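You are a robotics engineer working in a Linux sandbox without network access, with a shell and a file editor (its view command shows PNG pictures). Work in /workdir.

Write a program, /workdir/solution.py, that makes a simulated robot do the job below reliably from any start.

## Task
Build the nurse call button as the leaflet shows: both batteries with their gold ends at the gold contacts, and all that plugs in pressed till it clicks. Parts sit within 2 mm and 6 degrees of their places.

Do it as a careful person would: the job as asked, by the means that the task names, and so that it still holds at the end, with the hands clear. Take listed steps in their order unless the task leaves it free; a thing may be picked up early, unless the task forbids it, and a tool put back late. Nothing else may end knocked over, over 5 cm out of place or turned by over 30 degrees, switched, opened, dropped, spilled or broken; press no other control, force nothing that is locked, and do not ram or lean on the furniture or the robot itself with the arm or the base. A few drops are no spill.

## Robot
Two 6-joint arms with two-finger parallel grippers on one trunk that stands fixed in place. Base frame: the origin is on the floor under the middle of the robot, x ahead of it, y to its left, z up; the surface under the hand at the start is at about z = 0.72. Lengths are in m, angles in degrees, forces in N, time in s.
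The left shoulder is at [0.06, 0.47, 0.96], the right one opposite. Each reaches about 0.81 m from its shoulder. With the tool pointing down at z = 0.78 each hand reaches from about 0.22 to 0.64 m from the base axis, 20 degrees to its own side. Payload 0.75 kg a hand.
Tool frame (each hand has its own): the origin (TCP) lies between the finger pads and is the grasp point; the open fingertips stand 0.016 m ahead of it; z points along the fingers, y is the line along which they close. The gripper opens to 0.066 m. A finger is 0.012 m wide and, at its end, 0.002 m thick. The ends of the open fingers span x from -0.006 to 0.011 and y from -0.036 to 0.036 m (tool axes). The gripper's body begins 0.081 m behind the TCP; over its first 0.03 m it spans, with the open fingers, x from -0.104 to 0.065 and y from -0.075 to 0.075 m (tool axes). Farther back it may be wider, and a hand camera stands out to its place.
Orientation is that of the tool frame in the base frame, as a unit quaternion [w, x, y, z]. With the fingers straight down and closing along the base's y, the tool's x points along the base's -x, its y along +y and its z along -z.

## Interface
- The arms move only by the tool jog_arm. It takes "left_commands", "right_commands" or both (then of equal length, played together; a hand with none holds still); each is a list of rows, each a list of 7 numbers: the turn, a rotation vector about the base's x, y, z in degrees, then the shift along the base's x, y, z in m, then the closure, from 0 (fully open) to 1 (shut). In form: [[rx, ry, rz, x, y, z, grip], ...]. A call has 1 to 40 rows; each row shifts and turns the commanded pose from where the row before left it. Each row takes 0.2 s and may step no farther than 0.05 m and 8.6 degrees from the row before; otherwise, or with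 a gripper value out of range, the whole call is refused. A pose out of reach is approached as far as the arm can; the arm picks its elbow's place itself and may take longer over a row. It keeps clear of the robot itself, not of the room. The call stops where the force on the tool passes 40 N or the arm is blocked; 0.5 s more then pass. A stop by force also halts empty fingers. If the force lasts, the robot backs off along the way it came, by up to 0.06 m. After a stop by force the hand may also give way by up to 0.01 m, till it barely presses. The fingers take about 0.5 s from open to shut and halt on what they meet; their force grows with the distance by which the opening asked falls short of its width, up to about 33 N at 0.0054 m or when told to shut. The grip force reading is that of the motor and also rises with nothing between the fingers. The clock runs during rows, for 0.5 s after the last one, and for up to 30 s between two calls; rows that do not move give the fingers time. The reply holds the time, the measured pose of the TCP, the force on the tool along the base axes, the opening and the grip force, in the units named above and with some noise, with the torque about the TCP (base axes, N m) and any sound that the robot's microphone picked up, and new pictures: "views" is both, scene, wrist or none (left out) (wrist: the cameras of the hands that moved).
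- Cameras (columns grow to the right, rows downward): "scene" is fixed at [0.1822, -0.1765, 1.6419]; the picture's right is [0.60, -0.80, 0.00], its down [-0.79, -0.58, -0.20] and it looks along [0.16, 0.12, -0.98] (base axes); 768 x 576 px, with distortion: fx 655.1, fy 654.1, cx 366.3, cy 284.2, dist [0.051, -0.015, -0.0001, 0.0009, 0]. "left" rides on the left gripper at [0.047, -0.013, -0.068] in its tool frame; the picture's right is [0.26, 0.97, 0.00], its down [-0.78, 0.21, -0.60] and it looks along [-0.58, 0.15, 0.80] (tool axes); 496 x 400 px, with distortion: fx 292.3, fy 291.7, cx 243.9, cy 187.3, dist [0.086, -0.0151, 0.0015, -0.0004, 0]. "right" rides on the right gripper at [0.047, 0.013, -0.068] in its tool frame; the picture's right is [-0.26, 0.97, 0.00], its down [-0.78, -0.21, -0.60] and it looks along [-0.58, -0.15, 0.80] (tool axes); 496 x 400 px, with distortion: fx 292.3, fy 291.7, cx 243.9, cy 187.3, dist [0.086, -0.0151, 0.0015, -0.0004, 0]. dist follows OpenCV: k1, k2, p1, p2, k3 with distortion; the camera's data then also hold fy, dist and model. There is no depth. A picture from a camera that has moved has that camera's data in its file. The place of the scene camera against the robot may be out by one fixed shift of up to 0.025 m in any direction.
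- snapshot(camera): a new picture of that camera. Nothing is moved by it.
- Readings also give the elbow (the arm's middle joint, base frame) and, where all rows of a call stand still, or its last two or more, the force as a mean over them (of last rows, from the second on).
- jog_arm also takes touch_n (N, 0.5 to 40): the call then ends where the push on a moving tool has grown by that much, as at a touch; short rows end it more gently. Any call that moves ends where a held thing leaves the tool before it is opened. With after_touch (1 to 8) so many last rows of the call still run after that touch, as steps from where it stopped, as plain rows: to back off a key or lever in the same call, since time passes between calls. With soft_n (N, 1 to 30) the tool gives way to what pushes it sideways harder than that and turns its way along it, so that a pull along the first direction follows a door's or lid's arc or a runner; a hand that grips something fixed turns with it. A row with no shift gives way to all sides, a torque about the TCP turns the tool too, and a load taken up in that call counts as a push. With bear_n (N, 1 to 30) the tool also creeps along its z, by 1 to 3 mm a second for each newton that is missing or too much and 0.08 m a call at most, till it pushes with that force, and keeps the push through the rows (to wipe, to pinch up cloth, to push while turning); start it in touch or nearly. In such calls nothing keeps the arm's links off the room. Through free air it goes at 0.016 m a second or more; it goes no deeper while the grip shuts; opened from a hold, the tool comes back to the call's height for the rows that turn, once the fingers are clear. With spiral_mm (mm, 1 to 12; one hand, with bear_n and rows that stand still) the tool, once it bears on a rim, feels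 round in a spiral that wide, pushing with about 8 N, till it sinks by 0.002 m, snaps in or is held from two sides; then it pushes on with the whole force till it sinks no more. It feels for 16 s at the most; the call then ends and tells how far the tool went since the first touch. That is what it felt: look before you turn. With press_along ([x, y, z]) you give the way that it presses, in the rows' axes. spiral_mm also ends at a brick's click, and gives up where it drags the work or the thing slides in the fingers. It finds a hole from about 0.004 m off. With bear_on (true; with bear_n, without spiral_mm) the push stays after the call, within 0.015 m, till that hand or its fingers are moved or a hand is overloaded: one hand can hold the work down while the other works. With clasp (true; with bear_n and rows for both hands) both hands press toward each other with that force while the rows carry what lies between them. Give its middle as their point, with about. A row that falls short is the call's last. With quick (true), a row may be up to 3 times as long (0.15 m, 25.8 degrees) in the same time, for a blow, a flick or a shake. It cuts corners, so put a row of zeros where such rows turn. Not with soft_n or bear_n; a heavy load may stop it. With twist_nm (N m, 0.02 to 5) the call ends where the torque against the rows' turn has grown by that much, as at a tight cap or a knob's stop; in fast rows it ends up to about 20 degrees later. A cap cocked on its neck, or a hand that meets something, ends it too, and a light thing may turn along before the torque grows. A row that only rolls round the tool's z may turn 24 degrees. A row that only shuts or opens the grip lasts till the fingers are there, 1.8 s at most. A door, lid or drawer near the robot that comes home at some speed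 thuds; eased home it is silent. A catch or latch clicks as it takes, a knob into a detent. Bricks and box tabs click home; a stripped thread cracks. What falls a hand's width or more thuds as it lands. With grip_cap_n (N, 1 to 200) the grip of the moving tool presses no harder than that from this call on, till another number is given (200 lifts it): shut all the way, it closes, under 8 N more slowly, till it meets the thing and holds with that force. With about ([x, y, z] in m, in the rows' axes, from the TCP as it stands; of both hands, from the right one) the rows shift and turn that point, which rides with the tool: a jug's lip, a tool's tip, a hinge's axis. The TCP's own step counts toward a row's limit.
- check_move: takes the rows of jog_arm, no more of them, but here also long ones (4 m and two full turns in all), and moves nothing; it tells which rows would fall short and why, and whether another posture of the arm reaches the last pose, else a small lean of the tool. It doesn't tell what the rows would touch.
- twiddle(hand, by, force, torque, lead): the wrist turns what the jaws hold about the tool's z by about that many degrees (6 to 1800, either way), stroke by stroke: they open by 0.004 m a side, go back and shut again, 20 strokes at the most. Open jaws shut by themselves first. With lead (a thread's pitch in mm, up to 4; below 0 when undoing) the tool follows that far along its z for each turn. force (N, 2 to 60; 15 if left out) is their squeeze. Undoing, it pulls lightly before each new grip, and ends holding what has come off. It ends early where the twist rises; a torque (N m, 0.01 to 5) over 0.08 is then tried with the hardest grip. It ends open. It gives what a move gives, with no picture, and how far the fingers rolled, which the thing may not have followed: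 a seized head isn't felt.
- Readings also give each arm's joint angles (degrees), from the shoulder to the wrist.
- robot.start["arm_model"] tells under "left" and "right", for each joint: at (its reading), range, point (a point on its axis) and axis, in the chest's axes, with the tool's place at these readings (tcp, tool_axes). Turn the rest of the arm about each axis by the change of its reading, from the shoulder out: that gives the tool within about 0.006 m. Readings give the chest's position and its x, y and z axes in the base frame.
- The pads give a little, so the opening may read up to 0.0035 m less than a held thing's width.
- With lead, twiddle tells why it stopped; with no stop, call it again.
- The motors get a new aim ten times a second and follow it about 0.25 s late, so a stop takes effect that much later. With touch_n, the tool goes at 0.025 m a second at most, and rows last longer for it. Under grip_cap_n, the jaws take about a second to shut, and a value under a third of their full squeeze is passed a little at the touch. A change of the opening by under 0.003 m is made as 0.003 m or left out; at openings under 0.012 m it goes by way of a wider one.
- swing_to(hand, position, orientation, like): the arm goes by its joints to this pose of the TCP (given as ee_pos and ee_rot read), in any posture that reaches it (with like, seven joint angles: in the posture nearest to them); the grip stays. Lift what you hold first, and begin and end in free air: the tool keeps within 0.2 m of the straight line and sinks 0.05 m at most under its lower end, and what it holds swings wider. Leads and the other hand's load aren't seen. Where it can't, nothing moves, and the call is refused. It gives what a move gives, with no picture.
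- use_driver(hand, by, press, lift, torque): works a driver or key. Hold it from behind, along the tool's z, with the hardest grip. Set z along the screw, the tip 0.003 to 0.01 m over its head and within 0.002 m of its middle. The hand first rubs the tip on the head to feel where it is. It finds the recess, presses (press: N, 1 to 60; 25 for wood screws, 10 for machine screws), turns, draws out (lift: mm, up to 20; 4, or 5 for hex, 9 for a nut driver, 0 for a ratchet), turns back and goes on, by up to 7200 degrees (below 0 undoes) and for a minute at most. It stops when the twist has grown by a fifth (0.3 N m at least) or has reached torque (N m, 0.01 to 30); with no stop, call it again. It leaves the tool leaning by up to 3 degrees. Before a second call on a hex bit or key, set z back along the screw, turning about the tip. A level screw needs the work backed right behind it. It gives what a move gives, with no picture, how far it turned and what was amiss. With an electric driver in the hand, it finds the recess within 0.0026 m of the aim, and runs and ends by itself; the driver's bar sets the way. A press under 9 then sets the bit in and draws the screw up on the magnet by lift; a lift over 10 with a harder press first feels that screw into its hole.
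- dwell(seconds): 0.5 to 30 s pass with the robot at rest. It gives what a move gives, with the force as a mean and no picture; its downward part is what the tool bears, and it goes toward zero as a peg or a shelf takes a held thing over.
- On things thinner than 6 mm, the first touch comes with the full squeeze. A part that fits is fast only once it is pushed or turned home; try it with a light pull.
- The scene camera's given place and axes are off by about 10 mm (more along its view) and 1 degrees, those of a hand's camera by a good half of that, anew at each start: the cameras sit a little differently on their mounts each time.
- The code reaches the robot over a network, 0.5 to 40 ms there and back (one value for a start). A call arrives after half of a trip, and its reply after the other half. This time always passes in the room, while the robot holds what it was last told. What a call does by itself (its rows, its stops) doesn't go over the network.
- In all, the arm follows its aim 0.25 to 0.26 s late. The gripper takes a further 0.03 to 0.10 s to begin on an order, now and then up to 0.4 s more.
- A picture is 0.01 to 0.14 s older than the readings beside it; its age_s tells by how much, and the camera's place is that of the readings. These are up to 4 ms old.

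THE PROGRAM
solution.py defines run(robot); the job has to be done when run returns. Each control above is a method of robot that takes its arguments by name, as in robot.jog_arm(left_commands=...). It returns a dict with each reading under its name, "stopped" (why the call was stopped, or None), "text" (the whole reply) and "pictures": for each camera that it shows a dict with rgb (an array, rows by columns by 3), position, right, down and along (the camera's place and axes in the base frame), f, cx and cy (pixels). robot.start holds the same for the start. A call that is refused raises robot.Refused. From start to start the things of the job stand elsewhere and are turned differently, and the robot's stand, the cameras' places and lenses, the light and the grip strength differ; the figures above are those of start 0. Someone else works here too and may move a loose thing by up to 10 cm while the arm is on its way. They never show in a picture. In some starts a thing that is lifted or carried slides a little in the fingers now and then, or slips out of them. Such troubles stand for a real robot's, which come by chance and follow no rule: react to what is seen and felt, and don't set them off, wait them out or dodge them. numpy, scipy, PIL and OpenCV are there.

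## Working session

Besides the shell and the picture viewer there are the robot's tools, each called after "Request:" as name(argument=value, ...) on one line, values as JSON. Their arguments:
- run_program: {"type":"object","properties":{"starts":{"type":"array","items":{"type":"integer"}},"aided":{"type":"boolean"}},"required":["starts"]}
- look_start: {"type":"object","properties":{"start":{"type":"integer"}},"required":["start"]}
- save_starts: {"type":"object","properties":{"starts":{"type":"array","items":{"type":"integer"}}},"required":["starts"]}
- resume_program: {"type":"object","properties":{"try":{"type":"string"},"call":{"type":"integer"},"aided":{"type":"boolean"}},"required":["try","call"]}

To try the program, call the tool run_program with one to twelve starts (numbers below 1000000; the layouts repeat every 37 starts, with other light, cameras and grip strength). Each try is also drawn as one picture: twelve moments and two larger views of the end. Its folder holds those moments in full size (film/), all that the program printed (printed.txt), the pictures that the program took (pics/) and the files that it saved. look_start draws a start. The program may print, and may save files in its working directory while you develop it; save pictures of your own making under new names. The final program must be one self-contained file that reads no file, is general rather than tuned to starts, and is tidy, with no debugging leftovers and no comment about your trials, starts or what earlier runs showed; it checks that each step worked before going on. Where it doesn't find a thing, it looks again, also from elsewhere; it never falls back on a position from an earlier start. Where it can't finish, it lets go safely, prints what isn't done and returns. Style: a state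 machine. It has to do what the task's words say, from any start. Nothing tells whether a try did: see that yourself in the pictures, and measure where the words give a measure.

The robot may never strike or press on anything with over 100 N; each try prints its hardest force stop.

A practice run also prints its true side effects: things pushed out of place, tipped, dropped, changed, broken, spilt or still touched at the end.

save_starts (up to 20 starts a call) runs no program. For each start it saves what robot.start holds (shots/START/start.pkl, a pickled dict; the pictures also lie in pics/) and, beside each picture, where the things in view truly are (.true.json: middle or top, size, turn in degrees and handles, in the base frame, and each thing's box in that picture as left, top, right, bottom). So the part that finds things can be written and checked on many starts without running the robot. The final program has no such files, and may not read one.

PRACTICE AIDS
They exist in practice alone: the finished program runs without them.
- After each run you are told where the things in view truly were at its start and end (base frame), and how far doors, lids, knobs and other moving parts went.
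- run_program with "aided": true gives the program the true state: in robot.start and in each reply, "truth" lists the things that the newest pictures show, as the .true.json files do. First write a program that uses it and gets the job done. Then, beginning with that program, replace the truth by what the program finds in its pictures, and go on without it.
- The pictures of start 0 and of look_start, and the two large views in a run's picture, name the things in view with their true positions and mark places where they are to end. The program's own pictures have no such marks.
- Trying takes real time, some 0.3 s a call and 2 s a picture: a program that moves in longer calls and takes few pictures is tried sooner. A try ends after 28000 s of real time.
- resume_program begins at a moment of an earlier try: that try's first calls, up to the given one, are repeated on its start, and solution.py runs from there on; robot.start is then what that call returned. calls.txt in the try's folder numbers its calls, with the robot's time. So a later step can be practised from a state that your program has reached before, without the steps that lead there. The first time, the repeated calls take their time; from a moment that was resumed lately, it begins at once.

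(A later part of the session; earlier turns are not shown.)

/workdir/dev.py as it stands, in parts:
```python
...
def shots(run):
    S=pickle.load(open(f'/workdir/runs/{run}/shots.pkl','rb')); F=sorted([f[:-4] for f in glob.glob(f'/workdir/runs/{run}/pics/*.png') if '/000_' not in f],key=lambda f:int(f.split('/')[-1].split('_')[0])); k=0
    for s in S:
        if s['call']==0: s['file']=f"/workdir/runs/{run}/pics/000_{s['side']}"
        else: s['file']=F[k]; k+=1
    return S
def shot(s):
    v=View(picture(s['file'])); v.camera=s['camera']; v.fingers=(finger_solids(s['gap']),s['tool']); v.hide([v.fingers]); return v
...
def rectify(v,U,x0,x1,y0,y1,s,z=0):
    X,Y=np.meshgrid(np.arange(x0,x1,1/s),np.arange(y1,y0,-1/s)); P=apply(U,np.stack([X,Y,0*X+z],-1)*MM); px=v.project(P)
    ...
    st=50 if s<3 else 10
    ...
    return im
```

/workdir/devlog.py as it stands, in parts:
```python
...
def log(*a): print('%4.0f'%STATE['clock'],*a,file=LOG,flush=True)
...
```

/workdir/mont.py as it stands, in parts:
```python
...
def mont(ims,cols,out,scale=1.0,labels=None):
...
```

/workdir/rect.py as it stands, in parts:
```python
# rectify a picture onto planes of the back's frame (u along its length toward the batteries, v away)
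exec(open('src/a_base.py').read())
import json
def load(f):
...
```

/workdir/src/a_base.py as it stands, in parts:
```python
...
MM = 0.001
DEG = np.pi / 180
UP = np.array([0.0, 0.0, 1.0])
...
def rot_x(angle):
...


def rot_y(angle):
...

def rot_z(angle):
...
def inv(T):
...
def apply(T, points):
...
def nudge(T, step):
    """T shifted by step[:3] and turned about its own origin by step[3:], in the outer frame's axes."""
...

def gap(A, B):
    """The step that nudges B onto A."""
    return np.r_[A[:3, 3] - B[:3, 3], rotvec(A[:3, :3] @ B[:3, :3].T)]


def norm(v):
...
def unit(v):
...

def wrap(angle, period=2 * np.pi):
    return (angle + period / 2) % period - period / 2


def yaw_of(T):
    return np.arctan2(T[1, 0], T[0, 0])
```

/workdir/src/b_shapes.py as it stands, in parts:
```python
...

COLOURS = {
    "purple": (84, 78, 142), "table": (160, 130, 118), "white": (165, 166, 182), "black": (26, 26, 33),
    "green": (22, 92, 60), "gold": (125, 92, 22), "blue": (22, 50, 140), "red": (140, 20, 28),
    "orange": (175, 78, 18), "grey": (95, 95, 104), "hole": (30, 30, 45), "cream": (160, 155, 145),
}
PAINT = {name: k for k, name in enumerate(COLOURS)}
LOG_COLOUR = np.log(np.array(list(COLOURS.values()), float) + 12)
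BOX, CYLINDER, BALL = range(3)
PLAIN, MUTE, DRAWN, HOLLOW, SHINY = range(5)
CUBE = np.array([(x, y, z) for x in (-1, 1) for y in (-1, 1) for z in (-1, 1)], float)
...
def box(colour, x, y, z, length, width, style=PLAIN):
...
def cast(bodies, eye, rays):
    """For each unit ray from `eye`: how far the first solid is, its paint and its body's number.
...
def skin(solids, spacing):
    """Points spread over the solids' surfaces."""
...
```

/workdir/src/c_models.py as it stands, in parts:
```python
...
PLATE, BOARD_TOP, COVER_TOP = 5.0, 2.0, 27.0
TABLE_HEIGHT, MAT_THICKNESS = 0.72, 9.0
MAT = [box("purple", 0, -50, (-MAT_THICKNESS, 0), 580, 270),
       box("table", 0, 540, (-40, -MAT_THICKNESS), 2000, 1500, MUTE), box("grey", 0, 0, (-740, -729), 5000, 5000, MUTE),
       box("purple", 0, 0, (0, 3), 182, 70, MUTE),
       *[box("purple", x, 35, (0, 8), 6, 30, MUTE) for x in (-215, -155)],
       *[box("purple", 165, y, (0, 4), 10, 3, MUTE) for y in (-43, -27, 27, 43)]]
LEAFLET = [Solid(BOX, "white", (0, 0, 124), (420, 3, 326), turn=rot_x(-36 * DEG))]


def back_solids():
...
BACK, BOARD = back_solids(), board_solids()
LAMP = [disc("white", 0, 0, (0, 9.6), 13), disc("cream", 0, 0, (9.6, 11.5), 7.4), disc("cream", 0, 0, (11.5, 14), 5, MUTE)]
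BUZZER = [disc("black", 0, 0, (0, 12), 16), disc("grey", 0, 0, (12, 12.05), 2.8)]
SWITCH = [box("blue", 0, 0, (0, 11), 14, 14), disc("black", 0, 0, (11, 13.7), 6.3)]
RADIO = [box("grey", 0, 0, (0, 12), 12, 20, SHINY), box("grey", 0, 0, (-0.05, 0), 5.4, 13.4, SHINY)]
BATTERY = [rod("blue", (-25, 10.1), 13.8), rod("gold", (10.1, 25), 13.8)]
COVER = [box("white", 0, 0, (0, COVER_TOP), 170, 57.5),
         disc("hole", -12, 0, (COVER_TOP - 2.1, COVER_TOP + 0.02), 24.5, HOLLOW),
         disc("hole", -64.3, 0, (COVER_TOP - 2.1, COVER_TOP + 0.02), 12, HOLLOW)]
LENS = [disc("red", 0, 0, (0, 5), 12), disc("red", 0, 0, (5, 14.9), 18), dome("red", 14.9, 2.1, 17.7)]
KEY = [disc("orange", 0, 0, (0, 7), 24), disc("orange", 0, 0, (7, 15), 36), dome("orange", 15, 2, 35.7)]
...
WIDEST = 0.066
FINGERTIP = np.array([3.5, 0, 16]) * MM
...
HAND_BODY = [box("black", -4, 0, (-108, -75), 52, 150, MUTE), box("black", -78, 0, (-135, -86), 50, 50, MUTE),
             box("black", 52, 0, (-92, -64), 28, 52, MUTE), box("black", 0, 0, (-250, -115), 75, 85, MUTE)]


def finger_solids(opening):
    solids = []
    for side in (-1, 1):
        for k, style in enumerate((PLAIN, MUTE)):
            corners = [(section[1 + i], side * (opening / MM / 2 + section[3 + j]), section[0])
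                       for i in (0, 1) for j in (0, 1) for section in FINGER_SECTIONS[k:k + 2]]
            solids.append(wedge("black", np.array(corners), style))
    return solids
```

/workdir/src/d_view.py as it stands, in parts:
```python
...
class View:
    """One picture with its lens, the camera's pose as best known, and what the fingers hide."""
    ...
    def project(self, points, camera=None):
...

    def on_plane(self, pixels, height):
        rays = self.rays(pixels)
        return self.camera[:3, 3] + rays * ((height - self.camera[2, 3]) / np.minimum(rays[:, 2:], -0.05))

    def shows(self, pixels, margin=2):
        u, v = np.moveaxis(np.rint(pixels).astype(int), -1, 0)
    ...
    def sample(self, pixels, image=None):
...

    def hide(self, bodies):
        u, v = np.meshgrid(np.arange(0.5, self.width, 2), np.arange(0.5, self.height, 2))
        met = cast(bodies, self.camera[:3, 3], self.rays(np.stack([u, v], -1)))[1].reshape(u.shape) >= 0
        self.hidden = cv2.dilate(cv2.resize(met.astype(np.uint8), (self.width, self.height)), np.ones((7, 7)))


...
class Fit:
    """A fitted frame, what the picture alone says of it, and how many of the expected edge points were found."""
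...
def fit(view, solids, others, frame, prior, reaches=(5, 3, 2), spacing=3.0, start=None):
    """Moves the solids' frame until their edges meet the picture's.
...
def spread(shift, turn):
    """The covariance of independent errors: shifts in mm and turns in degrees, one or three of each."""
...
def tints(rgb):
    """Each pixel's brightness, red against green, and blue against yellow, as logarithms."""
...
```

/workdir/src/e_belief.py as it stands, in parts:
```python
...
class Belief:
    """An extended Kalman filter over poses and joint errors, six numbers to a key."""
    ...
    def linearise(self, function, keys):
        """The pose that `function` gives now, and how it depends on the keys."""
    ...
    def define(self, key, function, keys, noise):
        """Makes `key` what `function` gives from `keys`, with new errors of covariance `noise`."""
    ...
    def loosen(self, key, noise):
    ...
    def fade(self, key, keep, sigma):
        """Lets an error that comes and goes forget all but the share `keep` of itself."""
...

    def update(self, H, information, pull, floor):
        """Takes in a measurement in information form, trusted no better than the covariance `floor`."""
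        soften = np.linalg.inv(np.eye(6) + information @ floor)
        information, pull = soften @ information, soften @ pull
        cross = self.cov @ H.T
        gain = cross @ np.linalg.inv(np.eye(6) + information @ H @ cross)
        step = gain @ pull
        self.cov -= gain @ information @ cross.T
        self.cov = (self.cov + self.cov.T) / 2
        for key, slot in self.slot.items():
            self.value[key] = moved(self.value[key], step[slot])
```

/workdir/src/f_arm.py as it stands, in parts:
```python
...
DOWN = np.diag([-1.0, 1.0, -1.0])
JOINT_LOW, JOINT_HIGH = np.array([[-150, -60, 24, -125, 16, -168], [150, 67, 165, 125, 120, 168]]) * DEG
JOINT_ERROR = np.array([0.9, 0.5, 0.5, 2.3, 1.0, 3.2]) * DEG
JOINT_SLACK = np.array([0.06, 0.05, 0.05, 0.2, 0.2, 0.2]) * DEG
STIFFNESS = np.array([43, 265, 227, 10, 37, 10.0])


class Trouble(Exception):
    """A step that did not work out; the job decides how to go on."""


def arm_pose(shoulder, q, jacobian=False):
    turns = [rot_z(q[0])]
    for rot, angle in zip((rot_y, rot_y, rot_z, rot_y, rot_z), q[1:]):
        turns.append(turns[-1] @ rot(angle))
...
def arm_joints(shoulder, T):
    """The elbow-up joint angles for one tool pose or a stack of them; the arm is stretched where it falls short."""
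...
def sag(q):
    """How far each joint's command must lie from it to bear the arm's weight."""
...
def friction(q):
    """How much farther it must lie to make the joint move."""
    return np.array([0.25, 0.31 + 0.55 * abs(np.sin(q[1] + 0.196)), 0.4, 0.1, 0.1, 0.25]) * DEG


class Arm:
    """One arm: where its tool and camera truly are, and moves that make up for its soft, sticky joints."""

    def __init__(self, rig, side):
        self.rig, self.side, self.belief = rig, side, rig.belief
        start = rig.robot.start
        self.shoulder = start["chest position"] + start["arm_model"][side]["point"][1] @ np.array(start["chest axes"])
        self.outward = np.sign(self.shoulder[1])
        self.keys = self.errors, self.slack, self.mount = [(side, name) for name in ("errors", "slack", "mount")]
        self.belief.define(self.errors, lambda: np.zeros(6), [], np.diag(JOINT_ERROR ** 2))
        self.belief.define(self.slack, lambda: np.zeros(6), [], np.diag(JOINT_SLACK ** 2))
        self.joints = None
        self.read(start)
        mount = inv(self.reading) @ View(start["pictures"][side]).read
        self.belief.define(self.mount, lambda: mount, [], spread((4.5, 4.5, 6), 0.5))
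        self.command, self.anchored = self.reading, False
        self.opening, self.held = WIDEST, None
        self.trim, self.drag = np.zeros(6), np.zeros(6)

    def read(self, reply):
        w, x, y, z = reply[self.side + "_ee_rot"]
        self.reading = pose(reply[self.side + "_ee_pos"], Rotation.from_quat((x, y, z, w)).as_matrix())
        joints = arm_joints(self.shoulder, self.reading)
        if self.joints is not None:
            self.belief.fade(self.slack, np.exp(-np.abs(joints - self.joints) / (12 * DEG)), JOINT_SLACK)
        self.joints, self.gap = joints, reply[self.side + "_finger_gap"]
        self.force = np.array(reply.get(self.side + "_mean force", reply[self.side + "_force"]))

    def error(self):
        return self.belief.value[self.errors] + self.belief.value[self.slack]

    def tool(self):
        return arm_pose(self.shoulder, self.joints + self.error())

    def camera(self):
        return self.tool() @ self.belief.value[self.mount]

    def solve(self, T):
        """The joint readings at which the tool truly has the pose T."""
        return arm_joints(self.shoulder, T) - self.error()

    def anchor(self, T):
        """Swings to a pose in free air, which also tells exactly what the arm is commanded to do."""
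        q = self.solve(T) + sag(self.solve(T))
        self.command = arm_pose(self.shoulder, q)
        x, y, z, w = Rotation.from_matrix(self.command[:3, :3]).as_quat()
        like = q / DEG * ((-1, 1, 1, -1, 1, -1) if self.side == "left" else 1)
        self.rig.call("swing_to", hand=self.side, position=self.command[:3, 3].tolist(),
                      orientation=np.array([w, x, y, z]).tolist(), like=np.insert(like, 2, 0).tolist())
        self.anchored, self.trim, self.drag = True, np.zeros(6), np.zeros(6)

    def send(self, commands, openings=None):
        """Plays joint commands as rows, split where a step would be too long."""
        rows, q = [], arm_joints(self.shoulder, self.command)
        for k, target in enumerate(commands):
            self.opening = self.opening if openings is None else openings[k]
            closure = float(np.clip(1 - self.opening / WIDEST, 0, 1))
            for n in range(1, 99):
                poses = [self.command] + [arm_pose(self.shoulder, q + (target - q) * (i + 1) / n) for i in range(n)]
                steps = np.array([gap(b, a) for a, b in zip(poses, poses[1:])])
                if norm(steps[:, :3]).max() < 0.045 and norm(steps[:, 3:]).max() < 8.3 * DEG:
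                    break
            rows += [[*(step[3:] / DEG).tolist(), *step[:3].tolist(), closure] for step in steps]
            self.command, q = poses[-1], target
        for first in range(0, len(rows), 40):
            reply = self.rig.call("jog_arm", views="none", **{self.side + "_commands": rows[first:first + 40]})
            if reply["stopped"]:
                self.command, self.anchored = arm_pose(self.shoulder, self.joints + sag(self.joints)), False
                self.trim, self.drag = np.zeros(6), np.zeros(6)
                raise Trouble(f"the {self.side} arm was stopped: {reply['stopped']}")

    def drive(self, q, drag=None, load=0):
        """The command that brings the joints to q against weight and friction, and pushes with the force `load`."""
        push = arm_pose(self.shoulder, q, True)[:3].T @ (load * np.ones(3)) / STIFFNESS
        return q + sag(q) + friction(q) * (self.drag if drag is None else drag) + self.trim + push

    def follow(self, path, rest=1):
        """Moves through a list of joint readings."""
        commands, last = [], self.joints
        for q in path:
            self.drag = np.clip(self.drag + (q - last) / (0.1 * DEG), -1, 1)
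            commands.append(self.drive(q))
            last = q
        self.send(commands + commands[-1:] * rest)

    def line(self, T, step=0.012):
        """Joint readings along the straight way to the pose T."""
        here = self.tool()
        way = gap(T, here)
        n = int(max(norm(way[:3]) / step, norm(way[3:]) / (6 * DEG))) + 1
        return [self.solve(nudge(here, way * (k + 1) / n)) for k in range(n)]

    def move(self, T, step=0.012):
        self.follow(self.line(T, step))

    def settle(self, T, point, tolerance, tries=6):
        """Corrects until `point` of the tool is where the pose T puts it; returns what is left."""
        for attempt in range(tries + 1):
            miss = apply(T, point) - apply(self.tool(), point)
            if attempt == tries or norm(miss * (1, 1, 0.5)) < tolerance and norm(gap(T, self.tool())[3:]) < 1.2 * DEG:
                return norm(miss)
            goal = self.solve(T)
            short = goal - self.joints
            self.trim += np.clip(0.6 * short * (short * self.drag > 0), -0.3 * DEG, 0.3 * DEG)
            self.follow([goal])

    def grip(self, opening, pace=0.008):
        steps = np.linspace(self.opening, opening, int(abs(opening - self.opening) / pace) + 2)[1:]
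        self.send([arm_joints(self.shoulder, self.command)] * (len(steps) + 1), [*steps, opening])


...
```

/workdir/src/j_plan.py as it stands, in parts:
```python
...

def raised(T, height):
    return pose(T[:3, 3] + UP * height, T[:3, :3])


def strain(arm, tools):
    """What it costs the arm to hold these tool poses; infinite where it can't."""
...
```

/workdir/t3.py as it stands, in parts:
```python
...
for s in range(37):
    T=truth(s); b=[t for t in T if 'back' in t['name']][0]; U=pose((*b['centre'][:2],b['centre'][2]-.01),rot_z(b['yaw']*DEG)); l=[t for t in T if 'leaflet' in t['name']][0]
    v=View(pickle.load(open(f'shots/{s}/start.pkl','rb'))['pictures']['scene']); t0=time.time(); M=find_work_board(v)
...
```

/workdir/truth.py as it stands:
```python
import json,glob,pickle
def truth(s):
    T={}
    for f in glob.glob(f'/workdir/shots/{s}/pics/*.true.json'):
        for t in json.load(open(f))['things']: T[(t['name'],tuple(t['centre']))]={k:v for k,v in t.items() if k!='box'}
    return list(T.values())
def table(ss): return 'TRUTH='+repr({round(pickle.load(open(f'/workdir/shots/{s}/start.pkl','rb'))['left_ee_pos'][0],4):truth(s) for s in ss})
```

```bash
cd /workdir && sed -i "s/l=\[t for t in T if 'leaflet' in t\['name'\]\]\[0\]/l=([t for t in T if 'leaflet' in t['name']]+[b])[0]/" t3.py && rm -f v/a.png; python3 t3.py
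```

```text
0 [-5. 10.  8.] [-0.8 -1.2 -0.2] leaflet err [-2.  1.] 0 [  0. 185.] 0 | 1 [32. 10.  9.] [ 0.  -0.9 -0.9] leaflet err [ 29. 187.] 0 [0. 0.] 0
2 [ 10. -22.  -3.] [-0.7 -1.2 -0.1] leaflet err [-2. -1.] 0 [ 31. 187.] 0 | 3 [27.  6.  1.] [ 0.8 -0.2  0.9] leaflet err [-64.  51.] 6 [  0. 185.] 0
4 [  8. -16.  11.] [-1.2  0.2 -0.2] leaflet err [3. 4.] 0 [  0. 185.] 0 | 5 [-15.   1.  14.] [1.8 0.3 0. ] leaflet err [ 2. -1.] 0 [-11. 187.] 0
6 [ 2. -1. 17.] [ 0.1 -1.7  0.3] leaflet err [-1. -1.] 0 [  0. 185.] 0 | 7 [-6. -4.  6.] [0.6 0.2 0.3] leaflet err [-68.  45.] 4 [  0. 185.] 0
8 [ 3.  7. 33.] [ 0.7 -0.   0.4] leaflet err [3. 5.] 0 [ 20. 191.] 0 | 9 [ 19.  18. -11.] [ 0.3 -0.7  1.2] leaflet err [5. 2.] 0 [  0. 185.] 0
10 [11.  6. 13.] [ 0.3 -0.   0.5] leaflet err [1. 3.] 0 [ 27. 192.] 0 | 11 [ 5. 21. 14.] [ 0.4 -0.4  1.1] leaflet err [-17.   4.] 0 [  0. 185.] 0
12 [ 5. -9. 11.] [-0.1 -0.1 -0.2] leaflet err [  4. -10.] -3 [  0. 185.] 0 | 13 [-12.   9.  10.] [-0.6  0.7  0.4] leaflet err [3. 3.] 0 [  0. 185.] 0
14 [-3. -7. 18.] [-0.6 -0.1 -0.9] leaflet err [ 6. -0.] 0 [  0. 185.] 0 | 15 [-9. 14. -1.] [ 0.8 -0.4  0.9] leaflet err [ 1. -0.] 0 [  0. 185.] 0
16 [ 3. -4. -3.] [-0.6 -0.9  0.1] leaflet err [-2.  0.] 0 [  0. 185.] 0 | 17 [ -7. -17.   6.] [ 0.3 -0.3 -0.3] leaflet err [7. 1.] 0 [  9. 189.] 0
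18 [-3. -4. 17.] [-0.2  0.3 -0.3] leaflet err [2. 1.] 0 [  0. 185.] 0 | 19 [ 13. -16.  -0.] [ 1.2 -0.8 -0.9] leaflet err [-2.  0.] 0 [  9. 186.] 0
20 [21.  1.  9.] [ 0.1 -0.7 -0.2] leaflet err [-2.  3.] 0 [ -6. 192.] 0 | 21 [-14. -15.   7.] [-0.1  1.   0.1] leaflet err [-20.  -1.] 0 [  2. 188.] 0
22 [ -0. -16.  13.] [ 0.6 -0.4  0.6] leaflet err [7. 4.] 0 [-11. 185.] 0 | 23 [ 26. -15.   8.] [ 0.4 -1.6  0.1] leaflet err [-6. -0.] 0 [ -1. 187.] 0
24 [ 5. 11.  5.] [ 0.2 -1.2 -0. ] leaflet err [-5.  1.] 0 [  0. 185.] 0 | 25 [ 9.  6. 18.] [ 0.7 -0.5  0.4] leaflet err [1. 0.] 0 [  6. 187.] 0
26 [  7. -33. -21.] [-0.3  1.   0.1] leaflet err [11.  5.] 0 [-15. 188.] 1 | 27 [12. 10.  9.] [ 0.3 -0.4 -0. ] leaflet err [ -3. 185.] 0 [0. 0.] 0
28 [-4. 21.  5.] [1.6 1.1 1. ] leaflet err [-2.  5.] 0 [-11. 189.] 0 | 29 [-4.  6. 23.] [ 0.2 -0.1  0.1] leaflet err [14.  1.] 0 [  0. 185.] 0
30 [ 4. 18.  6.] [-0.1 -0.5 -0.3] leaflet err [17.  4.] 0 [ 18. 189.] -1 | 31 [-8. -6.  8.] [-0.2  0.9  0.8] leaflet err [3. 1.] 0 [  0. 185.] 0
32 [  3. -12.  14.] [ 0.2  1.  -0.1] leaflet err [-47. 195.] 0 [0. 0.] 0 | 33 [20.  6. 16.] [-0.  -1.1 -0.4] leaflet err [-4.  1.] 0 [  0. 185.] 0
34 [ 1. -9. 31.] [-0.1 -0.2 -0.1] leaflet err [ -8. 185.] 0 [0. 0.] 0 | 35 [-1.  4. -1.] [ 0.8  0.2 -0.5] leaflet err [50. 37.] -5 [  0. 185.] 0
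36 [-4. -4. -3.] [-0.2  0.2  0.6] leaflet err [4. 1.] 0 [  0. 185.] 0 | 1.0108861923217773
```

View /workdir/v/a.png

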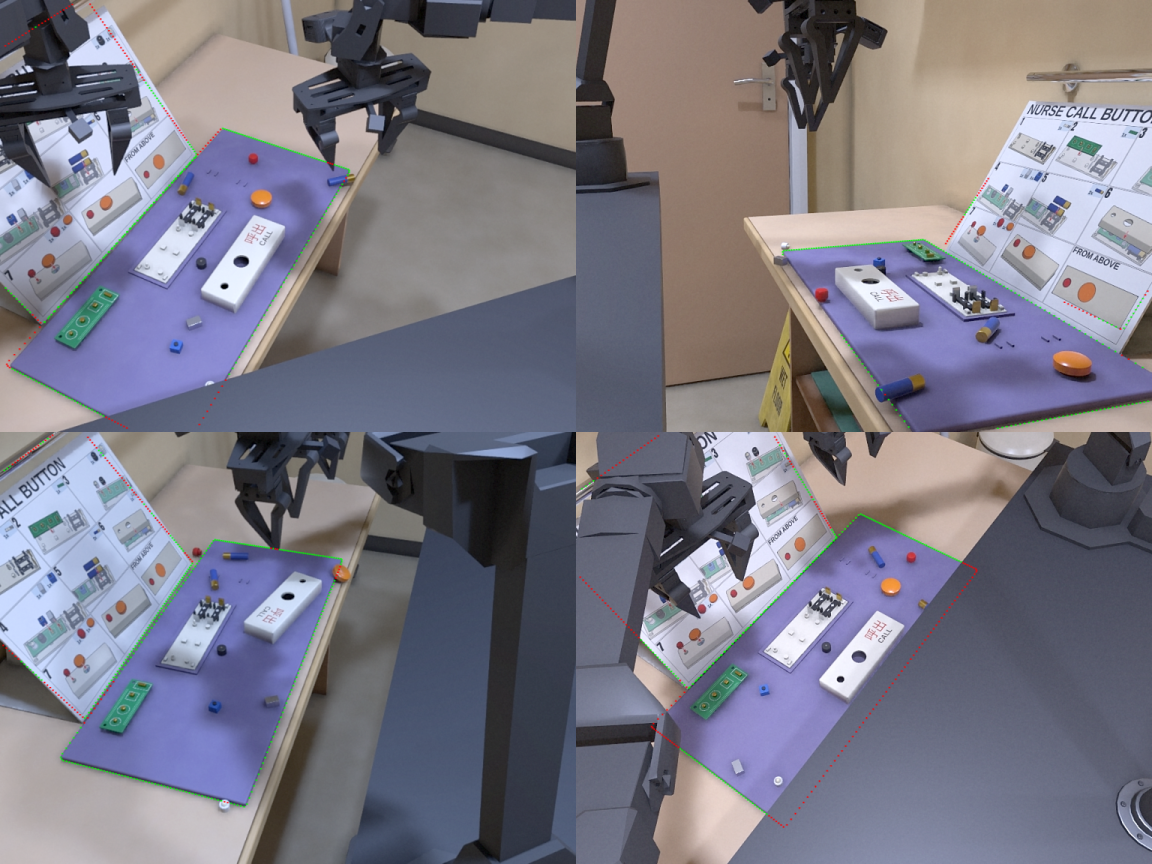

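```bash
cd /workdir && python3 - <<'E'
import pickle,numpy as np
np.set_printoptions(precision=2,suppress=True)
D=pickle.load(open('col.pkl','rb')); ref=np.median(np.vstack(D.pop('ref')),0); A=np.array([[1/3,1/3,1/3],[1,-1,0],[-.5,-.5,1]]); r4=np.log(np.exp(ref)-8); print(r4@A.T)
for k in ('back/black','back/white','battery/blue','battery/gold','buzzer/black','circuit/green','key/orange','lamp/white','lamp/cream','lens/red','radio/grey','switch/blue','work bo/purple','work bo/table'):
    x=(np.log(np.maximum(np.exp(np.vstack(D[k])+ref)-8,4))-r4)@A.T; print('%-15s'%k,*np.percentile(x,(10,50,90),0).T)
E
cat > t3.py <<'E'
from dev import *
S=shots('008_start13'); ims=[]
for s in S[11:34]:
    v=shot(s); U=s['poses'][0]; px=v.project(apply(U,np.array([(-225,35,4),(-145,35,4)])*MM))
    if v.shows(px).all() and norm(s['poses'][2][:2,3]-apply(U,(-.185,.035,0))[:2])>.1: ims.append(rectify(v,U,-250,-120,0,70,3.3,8))
print(len(ims)); mont(ims[:3],3,'v/a.png')
E
rm -f v/a.png; python3 t3.py
```

```text
[4.36 0.01 0.49]
back/black      [-1.63 -0.87 -0.37] [-0.11 -0.08 -0.01] [-0.38 -0.25 -0.2 ]
back/white      [-0.26  0.47  0.86] [-0.08 -0.05 -0.01] [-0.48 -0.4  -0.35]
battery/blue    [-1.33 -0.8  -0.19] [-0.51 -0.36 -0.15] [0.21 0.57 0.76]
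battery/gold    [-0.92 -0.52  0.16] [0.14 0.24 0.33] [-1.91 -1.49 -1.2 ]
buzzer/black    [-1.96 -1.34 -0.87] [-0.1  -0.03  0.06] [-0.42 -0.26  0.01]
circuit/green   [-1.19 -0.42  0.18] [-1.3  -0.92 -0.47] [-0.4  -0.29 -0.22]
key/orange      [-1.26 -0.63 -0.12] [0.58 0.67 0.77] [-2.34 -1.97 -1.15]
lamp/white      [-0.53  0.12  0.55] [-0.11 -0.07  0.01] [-0.46 -0.26 -0.13]
lamp/cream      [-0.58 -0.01  0.55] [-0.06 -0.02  0.09] [-0.73 -0.51 -0.41]
lens/red        [-1.65 -1.14 -0.68] [1.12 1.56 1.82] [-1.43 -1.14 -0.75]
radio/grey      [-1.01 -0.27  1.11] [-0.83 -0.03  0.06] [-0.53 -0.38 -0.09]
switch/blue     [-1.13 -0.35  0.25] [-0.77 -0.57 -0.25] [0.21 0.65 0.8 ]
work bo/purple  [-0.68 -0.    0.27] [-0.03  0.    0.07] [-0.07 -0.    0.04]
work bo/table   [-1.38  0.14  0.68] [0.02 0.1  0.2 ] [-0.81 -0.63 -0.48]
0Traceback (most recent call last):
  File "/workdir/t3.py", line 6, in <module>
    print(len(ims)); mont(ims[:3],3,'v/a.png')
                     ~~~~^^^^^^^^^^^^^^^^^^^^^
  File "/workdir/mont.py", line 3, in mont
    H=max(i.shape[0] for i in ims);W=max(i.shape[1] for i in ims)
ValueError: max() iterable argument is empty
```

View /workdir/v/a.png

```text
The path /workdir/v/a.png does not exist. Please provide a valid path.
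```

```bash
cd /workdir && python3 - <<'E'
def edit(f,*pairs):
    s=open(f).read()
    for a,b in pairs:
        assert a in s,(f,a); s=s.replace(a,b)
    open(f,'w').write(s)
edit('src/a_base.py',('''def gap(A, B):''','''def raised(T, height):
    return pose(T[:3, 3] + UP * height, T[:3, :3])


def gap(A, B):'''),('''def wrap(angle, period=2 * np.pi):
    return (angle + period / 2) % period - period / 2


def yaw_of(T):
    return np.arctan2(T[1, 0], T[0, 0])
''','''def tilt(T):
    """The angle between a pose's z and the vertical."""
    return np.arccos(np.clip(T[..., 2, 2], -1, 1))
'''))
edit('src/b_shapes.py',('''COLOURS = {
    "purple": (84, 78, 142), "table": (160, 130, 118), "white": (165, 166, 182), "black": (26, 26, 33),
    "green": (22, 92, 60), "gold": (125, 92, 22), "blue": (22, 50, 140), "red": (140, 20, 28),
    "orange": (175, 78, 18), "grey": (95, 95, 104), "hole": (30, 30, 45), "cream": (160, 155, 145),
}
''','''# Each paint's usual colour, then its tints against the work board's: the least and most brightness, red against
# green with its spread, blue against yellow with its spread.
COLOURS = {
    "purple": ((84, 78, 142), (-1.3, 0.6, 0.00, 0.045, 0.00, 0.07)),
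    "table": ((160, 130, 118), (-1.2, 1.0, 0.10, 0.035, -0.63, 0.07)),
    "white": ((165, 166, 182), (-0.4, 1.4, -0.04, 0.05, -0.35, 0.10)),
    "cream": ((160, 155, 145), (-0.5, 1.2, -0.02, 0.06, -0.48, 0.11)),
    "grey": ((95, 95, 104), (-1.2, 1.5, -0.03, 0.06, -0.38, 0.12)),
    "black": ((26, 26, 33), (-4.0, -0.7, -0.05, 0.07, -0.28, 0.11)),
    "hole": ((30, 30, 45), (-4.0, -0.3, -0.03, 0.30, -0.30, 0.30)),
    "green": ((22, 92, 60), (-1.5, 0.5, -0.95, 0.28, -0.29, 0.15)),
    "gold": ((125, 92, 22), (-1.3, 0.9, 0.24, 0.10, -1.50, 0.30)),
    "blue": ((22, 50, 140), (-1.6, 0.5, -0.45, 0.18, 0.58, 0.22)),
    "red": ((140, 20, 28), (-1.9, 0.3, 1.45, 0.40, -1.10, 0.32)),
    "orange": ((175, 78, 18), (-1.4, 0.5, 0.67, 0.14, -1.85, 0.42)),
}
'''),('''LOG_COLOUR = np.log(np.array(list(COLOURS.values()), float) + 12)
''','''LOG_COLOUR = np.log(np.array([colour for colour, _ in COLOURS.values()]) + 12)
TINTS = np.array([tint for _, tint in COLOURS.values()], np.float32)
'''))
edit('src/c_models.py',('''       *[box("purple", x, 35, (0, 8), 6, 30, MUTE) for x in (-215, -155)],
''','''       box("purple", -185, 35, (0, 8), 70, 26, MUTE),
'''),('''turn=rot_x(-36 * DEG))]
''','''turn=rot_x(-36 * DEG))]
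LEAFLET_PLACE = np.array([0, 187, 0]) * MM
'''),('''def finger_solids''','''# The robot's own platform, in the base frame: the hands must keep ahead of it or above it.
PLATFORM_FRONT, PLATFORM_TOP = 0.178, 0.872
PLATFORM = [box("grey", -30, 0, (780, 855), 400, 1200, MUTE)]


def finger_solids'''),('''box("black", 0, 0, (-250, -115), 75, 85, MUTE)]

''','''box("black", 0, 0, (-250, -115), 75, 85, MUTE)]
HAND_BOUNDS = [box("black", 2.5, 0, (0, 16), 17, 72), box("black", -19.5, 0, (-111, -81), 169, 150)]
'''))
s=open('src/f_arm.py').read()
s=s[:s.index('class Arm:')]+'''class Arm:
    """One arm: where its tool and camera truly are, and moves that make up for its soft, sticky joints."""

    def __init__(self, rig, side):
        self.rig, self.side, self.belief = rig, side, rig.belief
        start = rig.robot.start
        self.shoulder = start["chest position"] + start["arm_model"][side]["point"][1] @ np.array(start["chest axes"])
        self.keys = self.errors, self.slack, self.mount = [(side, name) for name in ("errors", "slack", "mount")]
        self.belief.define(self.errors, lambda: np.zeros(6), [], np.diag(JOINT_ERROR ** 2))
        self.belief.define(self.slack, lambda: np.zeros(6), [], np.diag(JOINT_SLACK ** 2))
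        self.joints = None
        self.read(start)
        mount = inv(self.reading) @ View(start["pictures"][side]).read
        self.belief.define(self.mount, lambda: mount, [], spread((4.5, 4.5, 6), 0.5))
        self.command, self.anchored = self.reading, False
        self.opening, self.held = WIDEST, None
        self.drag, self.lead = np.zeros(6), np.zeros((2, 6))
        self.berth = 4 * MM
        self.purple = np.array([4.36, 0.01, 0.49], np.float32)

    def read(self, reply):
        w, x, y, z = reply[self.side + "_ee_rot"]
        self.reading = pose(reply[self.side + "_ee_pos"], Rotation.from_quat((x, y, z, w)).as_matrix())
        joints = arm_joints(self.shoulder, self.reading)
        if self.joints is not None:
            self.belief.fade(self.slack, np.exp(-np.abs(joints - self.joints) / (12 * DEG)), JOINT_SLACK)
        self.joints, self.gap = joints, reply[self.side + "_finger_gap"]

    def error(self):
        return self.belief.value[self.errors] + self.belief.value[self.slack]

    def tool(self):
        return arm_pose(self.shoulder, self.joints + self.error())

    def camera(self):
        return self.tool() @ self.belief.value[self.mount]

    def solve(self, T):
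        """The joint readings at which the tool truly has the pose T."""
        return arm_joints(self.shoulder, T) - self.error()

    def reach(self, T):
        """The same, kept within the joints' ranges."""
        return np.clip(self.solve(T), JOINT_LOW - JOINT_SPARE, JOINT_HIGH + JOINT_SPARE)

    def anchor(self, T):
        """Swings to a pose in free air, which also tells exactly what the arm is commanded to do."""
        q = self.reach(T) + sag(self.reach(T))
        command = arm_pose(self.shoulder, q)
        x, y, z, w = Rotation.from_matrix(command[:3, :3]).as_quat()
        like = q / DEG * ((-1, 1, 1, -1, 1, -1) if self.side == "left" else 1)
        reply = self.rig.call("swing_to", hand=self.side, position=command[:3, 3].tolist(),
                              orientation=np.array([w, x, y, z]).tolist(), like=np.insert(like, 2, 0).tolist())
        self.command, self.anchored, self.drag = command, True, np.zeros(6)
        self.heed(reply)

    def heed(self, reply):
        """Raises what went wrong in a move; what the arm is commanded to do is then known only roughly."""
        short = "out of reach" in reply["text"]
        if not short and not reply["stopped"]:
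            return
        self.command = arm_pose(self.shoulder, self.joints + sag(self.joints))
        self.anchored, self.drag = False, np.zeros(6)
        if "robot's body" in reply["text"]:
            self.berth += 2 * MM
        if "left the tool" in (reply["stopped"] or ""):
            raise Slip(f"the part slipped out of the {self.side} hand")
        raise Trouble(f"the {self.side} arm " + ("fell short" if short else "was stopped"))

    def send(self, commands, openings=None):
        """Plays joint commands as rows, split where a step would be too long."""
        rows, q = [], arm_joints(self.shoulder, self.command)
        for k, target in enumerate(commands):
            self.opening = self.opening if openings is None else openings[k]
            closure = float(np.clip(1 - self.opening / WIDEST, 0, 1))
            for n in range(1, 99):
                poses = [self.command] + [arm_pose(self.shoulder, q + (target - q) * (i + 1) / n) for i in range(n)]
                steps = np.array([gap(b, a) for a, b in zip(poses, poses[1:])])
                if norm(steps[:, :3]).max() < 0.045 and norm(steps[:, 3:]).max() < 8.3 * DEG:
                    break
            rows += [[*(step[3:] / DEG).tolist(), *step[:3].tolist(), closure] for step in steps]
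            self.command, q = poses[-1], target
        for first in range(0, len(rows), 40):
            self.heed(self.rig.call("jog_arm", views="none", **{self.side + "_commands": rows[first:first + 40]}))

    def drive(self, q, push=0):
        """The command that brings the joints to q against weight and friction, and pushes down with `push` newtons."""
        lead = friction(q) + np.where(self.drag > 0, *self.lead)
        return q + sag(q) + lead * self.drag - arm_pose(self.shoulder, q, True)[2] * push / STIFFNESS

    def follow(self, path, rest=1):
        """Moves through a list of joint readings."""
        commands, last = [], self.joints
        for q in path:
            self.drag = np.clip(self.drag + (q - last) / (0.1 * DEG), -1, 1)
            commands.append(self.drive(q))
            last = q
        self.send(commands + commands[-1:] * rest)

    def line(self, T, step=0.012):
        """Joint readings along the straight way to the pose T."""
        here = self.tool()
        way = gap(T, here)
        n = int(max(norm(way[:3]) / step, norm(way[3:]) / (6 * DEG))) + 1
        return [self.reach(nudge(here, way * (k + 1) / n)) for k in range(n)]

    def move(self, T, step=0.012):
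        self.follow(self.line(T, step))

    def rise(self, height):
        self.move(raised(self.tool(), height), 0.006)

    def settle(self, T, tolerance, tries=8):
        """Corrects until the fingertips are where the pose T puts them, learning each joint's friction in either
        direction on the way; returns the miss that is left."""
        goal = self.reach(T)
        for attempt in range(tries + 1):
            miss = apply(T, FINGERTIP) - apply(self.tool(), FINGERTIP)
            near = norm(miss * (1, 1, 0.5)) < tolerance * (1 + attempt / 6)
            if attempt == tries or near and norm(gap(T, self.tool())[3:]) < 1.2 * DEG:
                return miss
            self.follow([goal])
            lesson = (goal - self.joints) * LEARNING * np.array([self.drag > 0.9, -1.0 * (self.drag < -0.9)])
            self.lead = np.clip(self.lead + np.clip(lesson, -0.25 * DEG, 0.25 * DEG), -0.5 * DEG, 0.7 * DEG)

    def press(self, T, forces, done):
        """Pushes straight down toward the pose T, harder step by step until `done()`, keeping the wrist from
        bending; then takes the force off."""
        bend = np.zeros(6)
        try:
            for force in forces:
                if done():
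                    break
                off = self.tool()[:3, 3] - T[:3, 3]
                level = pose(T[:3, 3] + np.r_[np.clip(off[:2], -1.5 * MM, 1.5 * MM), off[2]], T[:3, :3])
                bend[3:] = np.clip(bend + 0.6 * (self.reach(level) - self.joints), -3 * DEG, 3 * DEG)[3:]
                self.drag = np.sign(self.reach(raised(level, -MM)) - self.reach(level)) * (1, 1, 1, 0, 0, 0)
                command = self.drive(self.reach(raised(level, -MM)), force) + bend
                command = np.clip(command, JOINT_LOW - 2 * JOINT_SPARE, JOINT_HIGH + 2 * JOINT_SPARE)
                self.send([(command + arm_joints(self.shoulder, self.command)) / 2] + [command] * 3)
        except Slip:
            raise
        except Trouble:
            pass
        self.drag = np.zeros(6)
        self.send([self.drive(self.joints, 2)] * 2)

    def grip(self, opening, pace=0.003):
        steps = np.linspace(self.opening, opening, int(abs(opening - self.opening) / pace) + 2)[1:]
        self.send([arm_joints(self.shoulder, self.command)] * (len(steps) + 1), [*steps, opening])


class Rig:
    """The robot: passes calls on, keeps both arms' readings and counts the clicks that it hears."""

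    def __init__(self, robot):
        self.robot, self.belief, self.clicks = robot, Belief(), 0
        self.arms = [Arm(self, side) for side in ("left", "right")]

    def call(self, control, **arguments):
        try:
            reply = getattr(self.robot, control)(**arguments)
        except self.robot.Refused as refusal:
            raise Trouble(f"{control} was refused: {refusal}") from refusal
        for arm in self.arms:
            if arm.side + "_ee_pos" in reply:
                arm.read(reply)
        self.clicks += any(word in str(reply.get("heard")) for word in ("snap", "click"))
        return reply
'''
s=s.replace('''JOINT_ERROR =''','''JOINT_SPARE = np.array([5, 1.3, 3, 10, 2, 2]) * DEG
JOINT_ERROR =''').replace('''STIFFNESS = np.array([43, 265, 227, 10, 37, 10.0])
''','''STIFFNESS = np.array([43, 265, 227, 10, 37, 10.0])
LEARNING = np.array([0.6, 0.6, 0.6, 0.25, 0.25, 0.25])
''').replace('''how to go on."""
''','''how to go on."""


class Slip(Trouble):
    """The held part has left the fingers."""
''').replace('0.4, 0.1, 0.1, 0.25]','0.33, 0.14, 0.14, 0.25]')
open('src/f_arm.py','w').write(s)
edit('src/d_view.py',('''    def hide(self, bodies):
        u, v = np.meshgrid(np.arange(0.5, self.width, 2), np.arange(0.5, self.height, 2))
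        met = cast(bodies, self.camera[:3, 3], self.rays(np.stack([u, v], -1)))[1].reshape(u.shape) >= 0
        self.hidden = cv2.dilate(cv2.resize(met.astype(np.uint8), (self.width, self.height)), np.ones((7, 7)))
''','''    def sees(self, points, bodies, margin=8):
        """Which of the points lie in the picture with nothing before them."""
        ways = points - self.camera[:3, 3]
        clear = cast(bodies, self.camera[:3, 3], unit(ways))[0] > norm(ways) - 3 * MM
        return clear & (ways @ self.camera[:3, 2] > 0) & self.shows(self.project(points), margin)

    def render(self, bodies):
        """Every second pixel of every second row: where it is, and the point and the paint that it should show."""
        pixels = np.stack(np.meshgrid(np.arange(0.5, self.width, 2), np.arange(0.5, self.height, 2)), -1)
        rays, shape = self.rays(pixels), pixels.shape[:2]
        depth, paint, _ = cast(bodies, self.camera[:3, 3], rays)
        return pixels, (self.camera[:3, 3] + rays * np.minimum(depth, 9)[:, None]).reshape(*shape, 3), paint.reshape(shape)

    def hide(self, bodies):
        met = (self.render(bodies)[2] >= 0).astype(np.uint8)
        self.hidden = cv2.dilate(cv2.resize(met, (self.width, self.height)), np.ones((7, 7)))

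    def read_colours(self, bodies, purple):
        """Rates how unlike each paint each pixel is, from 0 to 1. The light is taken from the work board, whose tint
        is returned (`purple` where too little of it shows); work board and table are matched patch by patch."""
        pixels, points, paint = self.render(bodies)
        tint = tints(self.rgb)
        small, near = self.sample(pixels, tint), self.shows(pixels) & (norm(points - self.camera[:3, 3]) < 0.5)
        grounds = [cv2.erode((near & (paint == k)).astype(np.uint8), np.ones((3, 3))) > 0 for k in range(2)]
        if grounds[0].sum() > 2000:
            purple = np.median(small[grounds[0]], 0)
        grain, tint, small = (1.5 / np.exp(tint[..., 0])) ** 2, tint - purple, small - purple
        window = (int(0.035 * self.focal[0] / max(self.camera[2, 3] - TABLE_HEIGHT, 0.1)),) * 2
        self.unlike = np.zeros((len(TINTS), self.height, self.width), np.float32)
        for k, (dark, bright, *chroma) in enumerate(TINTS):
            usual, width = np.array(chroma[::2]), np.array(chroma[1::2])
            if k < 2:
                weight = (grounds[k] & (norm((small[..., 1:] - usual) / width) < (3, 6)[k])).astype(np.float32)
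                shift = cv2.blur((small[..., 1:] - usual) * weight[..., None], window) / (cv2.blur(weight, window) + 0.005)[..., None]
                usual = usual + cv2.resize(shift, (self.width, self.height))
            off = ((tint[..., 1:] - usual) ** 2 / (width ** 2 + grain[..., None])).sum(2)
            off += ((tint[..., 0] - np.clip(tint[..., 0], dark, bright)) / 0.2) ** 2
            self.unlike[k] = np.minimum(off / 10, 1)
        return purple

    def evidence(self, pixels, behind):
        """How much these pixels speak for each paint, from -1 to 1, against the paints expected `behind`."""
        u, v = np.moveaxis(np.rint(pixels).astype(int), -1, 0)
        u, v = np.clip(u, 0, self.width - 1), np.clip(v, 0, self.height - 1)
        unlike = self.unlike[:, v, u]
        return (np.minimum(unlike[:2].min(0), self.unlike[behind, v, u]) - unlike) * self.shows(pixels, 0)
'''),('''    def on_plane(self, pixels, height):
        rays = self.rays(pixels)
        return self.camera[:3, 3] + rays * ((height - self.camera[2, 3]) / np.minimum(rays[:, 2:], -0.05))

''',''))
E
cat > src/g_parts.py <<'E'


# ---------------------------------------------------------------- the parts, their places and how to hold them

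class Grip:
    """A way to hold a part: the tool's pose in the part's frame, its fingertips `depth` beyond `point` (mm)."""

    def __init__(self, width, point, turn, depth, cost):
        self.tool = pose(np.array(point) * MM - turn @ (FINGERTIP - UP * depth * MM), turn)
        self.width, self.cost = width * MM, cost


def grips(width, point, yaws=(0,), rolls=(0,), lean=171, depth=0.0, cost=0.0):
    """Grips that close across the part's side, leaning up to `lean` degrees from its axis."""
    return [Grip(width, point, rot_z(yaw * DEG) @ rot_y(pitch * DEG) @ rot_x(roll * DEG) @ DOWN,
                 max(depth, 2 * abs(np.sin(pitch * DEG))), cost + (roll / 4.5) ** 2)
            for yaw in yaws for pitch in range(-lean, lean + 10, 9) for roll in rolls]


def end_grips(height, yaws=(0,)):
    """Grips that close on the part's top and foot."""
    return [Grip(height, (0, 0, height / 2), rot_z(yaw * DEG) @ rot_x(roll * DEG) @ DOWN, 3, 1.5)
            for yaw in yaws for roll in (-90, 90)]


def turns(count, rot=rot_z):
    return np.array([pose(turn=rot(2 * np.pi * k / count)) for k in range(count)])


class Thing:
    """Something on the table. A part also has its place in a host, the turns that leave it the same, its grips,
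    how far above its place it first meets the host (mm), whether it clicks in and whether it may topple."""

    def __init__(self, name, solids, host=None, place=(0, 0, 0), alike=turns(1), holds=(), entry=0, clicks=True,
                 topples=True):
        self.name, self.solids, self.host, self.alike, self.grips = name, solids, host, alike, holds
        self.place, self.entry, self.clicks, self.topples = pose(np.array(place) * MM), entry * MM, clicks, topples
        self.points = skin(solids, 4 * MM) if holds else skin(solids[:1], 40 * MM)
        self.centre = (self.points.min(0) + self.points.max(0)) / 2
        self.radius = norm(self.points - self.centre).max()
        self.paints = sorted({solid.paint for solid in solids[:2] if solid.style in (PLAIN, SHINY)} - {PAINT["hole"]})
        self.shiny = solids[0].style == SHINY
        self.known, self.flat, self.holder, self.seated = False, True, None, None
        self.ruled_out = []


def job_things():
    """The work board, the leaflet, the back, and the parts in the leaflet's order."""
    rolls, square, top = (-9, -5, 0, 5, 9), (0, 90, 180, 270), BOARD_TOP
    mat = Thing("work board", MAT)
    back = Thing("back", BACK, mat)
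    board_grips = [grip for x in (-24, -12, 0, 12, 24)
                   for grip in grips(36, (x, 0, 1), (0, 180), (-4, 0, 4), 45, 3, (x / 25) ** 2)]
    board_grips += grips(7, (-11, 0, 5), range(0, 360, 15), lean=45, depth=1, cost=2)
    board_grips += grips(6, (17, 0, 5), square, (-5, 0, 5), 45, 1, 2.5)
    board_grips += grips(12, (40.5, -5, 5), (0, 180), (-5, 0, 5), 45, 1, 4)
    board = Thing("circuit board", BOARD, back, (-29, 0, 10), turns(1), board_grips, 6, clicks=False, topples=False)
    cover_grips = [grip for x in (-54, -36, -18, 0, 18, 36, 54)
                   for grip in grips(58, (x, 0, 19), (0, 180), rolls, 45, 2, (x / 25) ** 2)]
    cover = Thing("cover", COVER, back, (0, 0, PLATE), turns(1), cover_grips, 6, topples=False)
    return [
        mat, Thing("leaflet", LEAFLET, mat), back, board,
        Thing("buzzer", BUZZER, board, (-11, 0, top), turns(24), grips(16, (0, 0, 6)) + end_grips(12), 6),
        Thing("lamp", LAMP, board, (-35, 0, top), turns(24), grips(13, (0, 0, 5)) + end_grips(14), 6),
        Thing("radio", RADIO, board, (40.5, -5, top), turns(2),
              grips(20, (0, 0, 6), (0,), rolls) + grips(12, (0, 0, 6), (90,), rolls) + end_grips(12, (0, 90)), 6),
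        Thing("switch", SWITCH, board, (17, 0, top), turns(4), grips(14, (0, 0, 5.5), (0,), rolls) + end_grips(14), 6),
        *[Thing("battery", BATTERY, back, (53, y, 16), turns(36, rot_x),
                grips(14, (0, 0, 0), (0, 180), lean=72, depth=2) + grips(50, (0, 0, 0), (90, 270), lean=0, depth=3, cost=2),
                9, topples=False) for y in (12.5, -12.5)],
        cover,
        Thing("lens", LENS, cover, (-64.3, 0, COVER_TOP - 5), turns(24), grips(18, (0, 0, 10), depth=0.5) + end_grips(17), 5),
        Thing("key", KEY, cover, (-12, 0, COVER_TOP - 6), turns(24), grips(36, (0, 0, 11), depth=0.5) + end_grips(17), 6)]
E
cat > src/h_scene.py <<'E'


# ---------------------------------------------------------------- keeping track of the scene

class Scene:
    """Where the things are. A loose thing's pose is kept in the base frame, a held one's in its hand's, and one
    that is fast in its host goes with the host."""

    def __init__(self, rig):
        self.rig, self.belief = rig, rig.belief
        self.things = job_things()
        self.mat, self.leaflet, self.back, *self.parts = self.things
        self.leaflet.place = pose(LEAFLET_PLACE)

    def fast(self, thing):
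        return thing is self.leaflet or thing.seated and thing.clicks

    def pose(self, thing):
        if self.fast(thing):
            return self.seat(thing)
        return thing.holder.tool() @ self.belief.value[thing] if thing.holder else self.belief.value[thing]

    def keys(self, thing):
        return self.keys(thing.host) if self.fast(thing) else [thing] + (thing.holder.keys[:2] if thing.holder else [])

    def seat(self, part):
        return self.pose(part.host) @ part.place

    def centre(self, thing):
        return apply(self.pose(thing), thing.centre)

    def loose(self):
        return [part for part in self.parts if not part.seated and not part.holder]

    def bodies(self, *without):
        return [(t.solids, self.pose(t)) for t in self.things if t.known and t not in without] + [(PLATFORM, pose())]

    def begin(self, mat):
        self.belief.define(self.mat, lambda: mat, [], spread((16, 16, 3), (0.1, 0.1, 1.5)))
        self.mat.known = self.leaflet.known = True
        self.put(self.back, mat, spread((0.7, 0.7, 0.1), (0.1, 0.1, 0.5)))

    def put(self, thing, T, noise, on=None):
        """Takes the thing to lie at T, as surely as `noise` says against the thing `on` which it rests."""
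        on = on or self.mat
        local = inv(self.pose(on)) @ T
        self.let_go(thing)
        self.belief.define(thing, lambda: self.pose(on) @ local, self.keys(on), noise)
        thing.known = True

    def take(self, arm, part, grip):
        """The part is now between the fingers, which have centred it and turned it to face them."""
        self.belief.define(part, lambda: inv(arm.tool()) @ self.pose(part), arm.keys[:2] + [part], 0)
        tips = grip.tool @ pose(FINGERTIP)
        held = self.belief.value[part] @ tips
        self.belief.value[part] = nudge(held, gap(pose(FINGERTIP), held) * (0, 1, 0, 1, 0, 1)) @ inv(tips)
        part.holder, arm.held = arm, part
        self.slide(part, 1)

    def slide(self, part, amount):
        """Allows for the held part having slid or turned between the fingers, by about `amount` millimetres."""
        H = self.belief.value[part]
        lever = np.eye(6)
        lever[:3, 3:] = np.cross(np.eye(3), H[:3, 3] - FINGERTIP).T
        self.belief.loosen(part, lever @ spread((0.8, 0.25, 1), (0.3, 0.7, 0.4)) @ lever.T * amount ** 2)

    def let_go(self, part):
        if part.holder:
            self.belief.define(part, lambda: self.pose(part), self.keys(part), 0)
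            part.holder.held = part.holder = None

    def jostle(self):
        """Allows for the work having shifted under a push."""
        for thing in (self.mat, self.back, self.parts[0]):
            if thing.known and not thing.holder:
                self.belief.loosen(thing, spread((0.8, 0.8, 0.03), (0.02, 0.02, 0.25)))

    def view(self, arm, picture=None):
        view = View(picture or self.rig.call("snapshot", camera=arm.side)["pictures"][arm.side])
        view.arm, view.camera = arm, arm.camera()
        view.fingers = finger_solids(arm.gap)
        view.hide([(view.fingers, arm.tool())])
        return view

    def look(self, arm, tries=1):
        """A new picture, tied to the work board, the back and the circuit board on it."""
        view = self.view(arm)
        marks = [self.mat, self.back] + [part for part in self.parts if part.seated and not part.topples and part.radius > 0.04]
        view.tied = [self.track(view, thing, tries).good for thing in marks]
        view.local = inv(self.pose(self.mat)) @ view.camera
        return view

    def survey(self, arm, tries=4):
        """The same, made ready for finding parts by their colours."""
        view = self.look(arm, tries)
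        arm.purple = view.read_colours(self.bodies(), arm.purple)
        return view

    def measure(self, view, solids, others, locate, keys, tries, least=0.5, floor=0.15):
        """Fits solids to the picture, whose pose `locate` gives from the keys, and learns from it if they are there."""
        arm = view.arm
        camera = view.camera = arm.camera()
        frame, H = self.belief.linearise(lambda: camera @ inv(arm.camera()) @ locate(), {*arm.keys, *keys})
        doubt = H @ self.belief.cov @ H.T + spread(floor, 0.15)
        prior = np.linalg.inv(doubt)
        points = apply(frame @ solids[0].frame, CUBE * solids[0].half)
        draws = np.random.default_rng(0).multivariate_normal(np.zeros(6), doubt, max(tries, 8))
        blur = np.median([norm(view.project(apply(nudge(frame, d) @ inv(frame), points)) - view.project(points))
                          for d in draws])
        reaches = [reach for reach in (24, 14, 8) if reach < 4 * blur + 1] + [5, 3, 2]
        best = Fit(frame)
        for k in range(tries):
            result = fit(view, solids, others, frame, prior, reaches, start=nudge(frame, 1.5 * draws[k] * (k > 0)))
            best = max(best, result, key=lambda f: f.found * f.support + 1e-6 * f.expected)
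            if best.support > 0.8 or not best.expected:
                break
        step = gap(best.frame, frame)
        best.surprise = np.sqrt(step @ prior @ step)
        plain = best.support > 0.75 and best.found > 50
        best.good = best.support >= least and best.found >= 10 and (best.surprise < 6 or plain)
        if best.good:
            if best.surprise > 4:
                self.belief.doubt(H, step, prior)
            pull = best.information @ step + (prior @ step if best.surprise <= 4 else 0)
            self.belief.update(H, best.information, pull, spread(floor, 0.15))
            view.camera = arm.camera()
        return best

    def track(self, view, thing, tries=6):
        others = self.bodies(thing) + [(view.fingers, view.arm.tool())]
        return self.measure(view, thing.solids, others, lambda: self.pose(thing), self.keys(thing), tries,
                            floor=0.7 if thing is self.mat else 0.15)

    def calibrate(self, view):
        """Finds how the camera sits on its hand from the outlines of the open fingers."""
        arm = view.arm
        view.hidden = np.zeros_like(view.hidden)
        backdrop = [([box("table", 0, 0, (300, 310), 3000, 3000)], arm.camera())]
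        return self.measure(view, view.fingers, backdrop, arm.tool, [], tries=25, least=0.6).good
E
python3 - <<'E'
s=open('/workdir/src/e_belief.py').read()
s=s.replace('''    def update(self''','''    def doubt(self, H, step, prior):
        """Widens the covariance along the errors that would explain a surprising measured `step`."""
        errors = self.cov @ H.T @ prior @ step
        self.cov += np.outer(errors, errors)

    def update(self''')
open('/workdir/src/e_belief.py','w').write(s)
E
```

```text
(no output)
```

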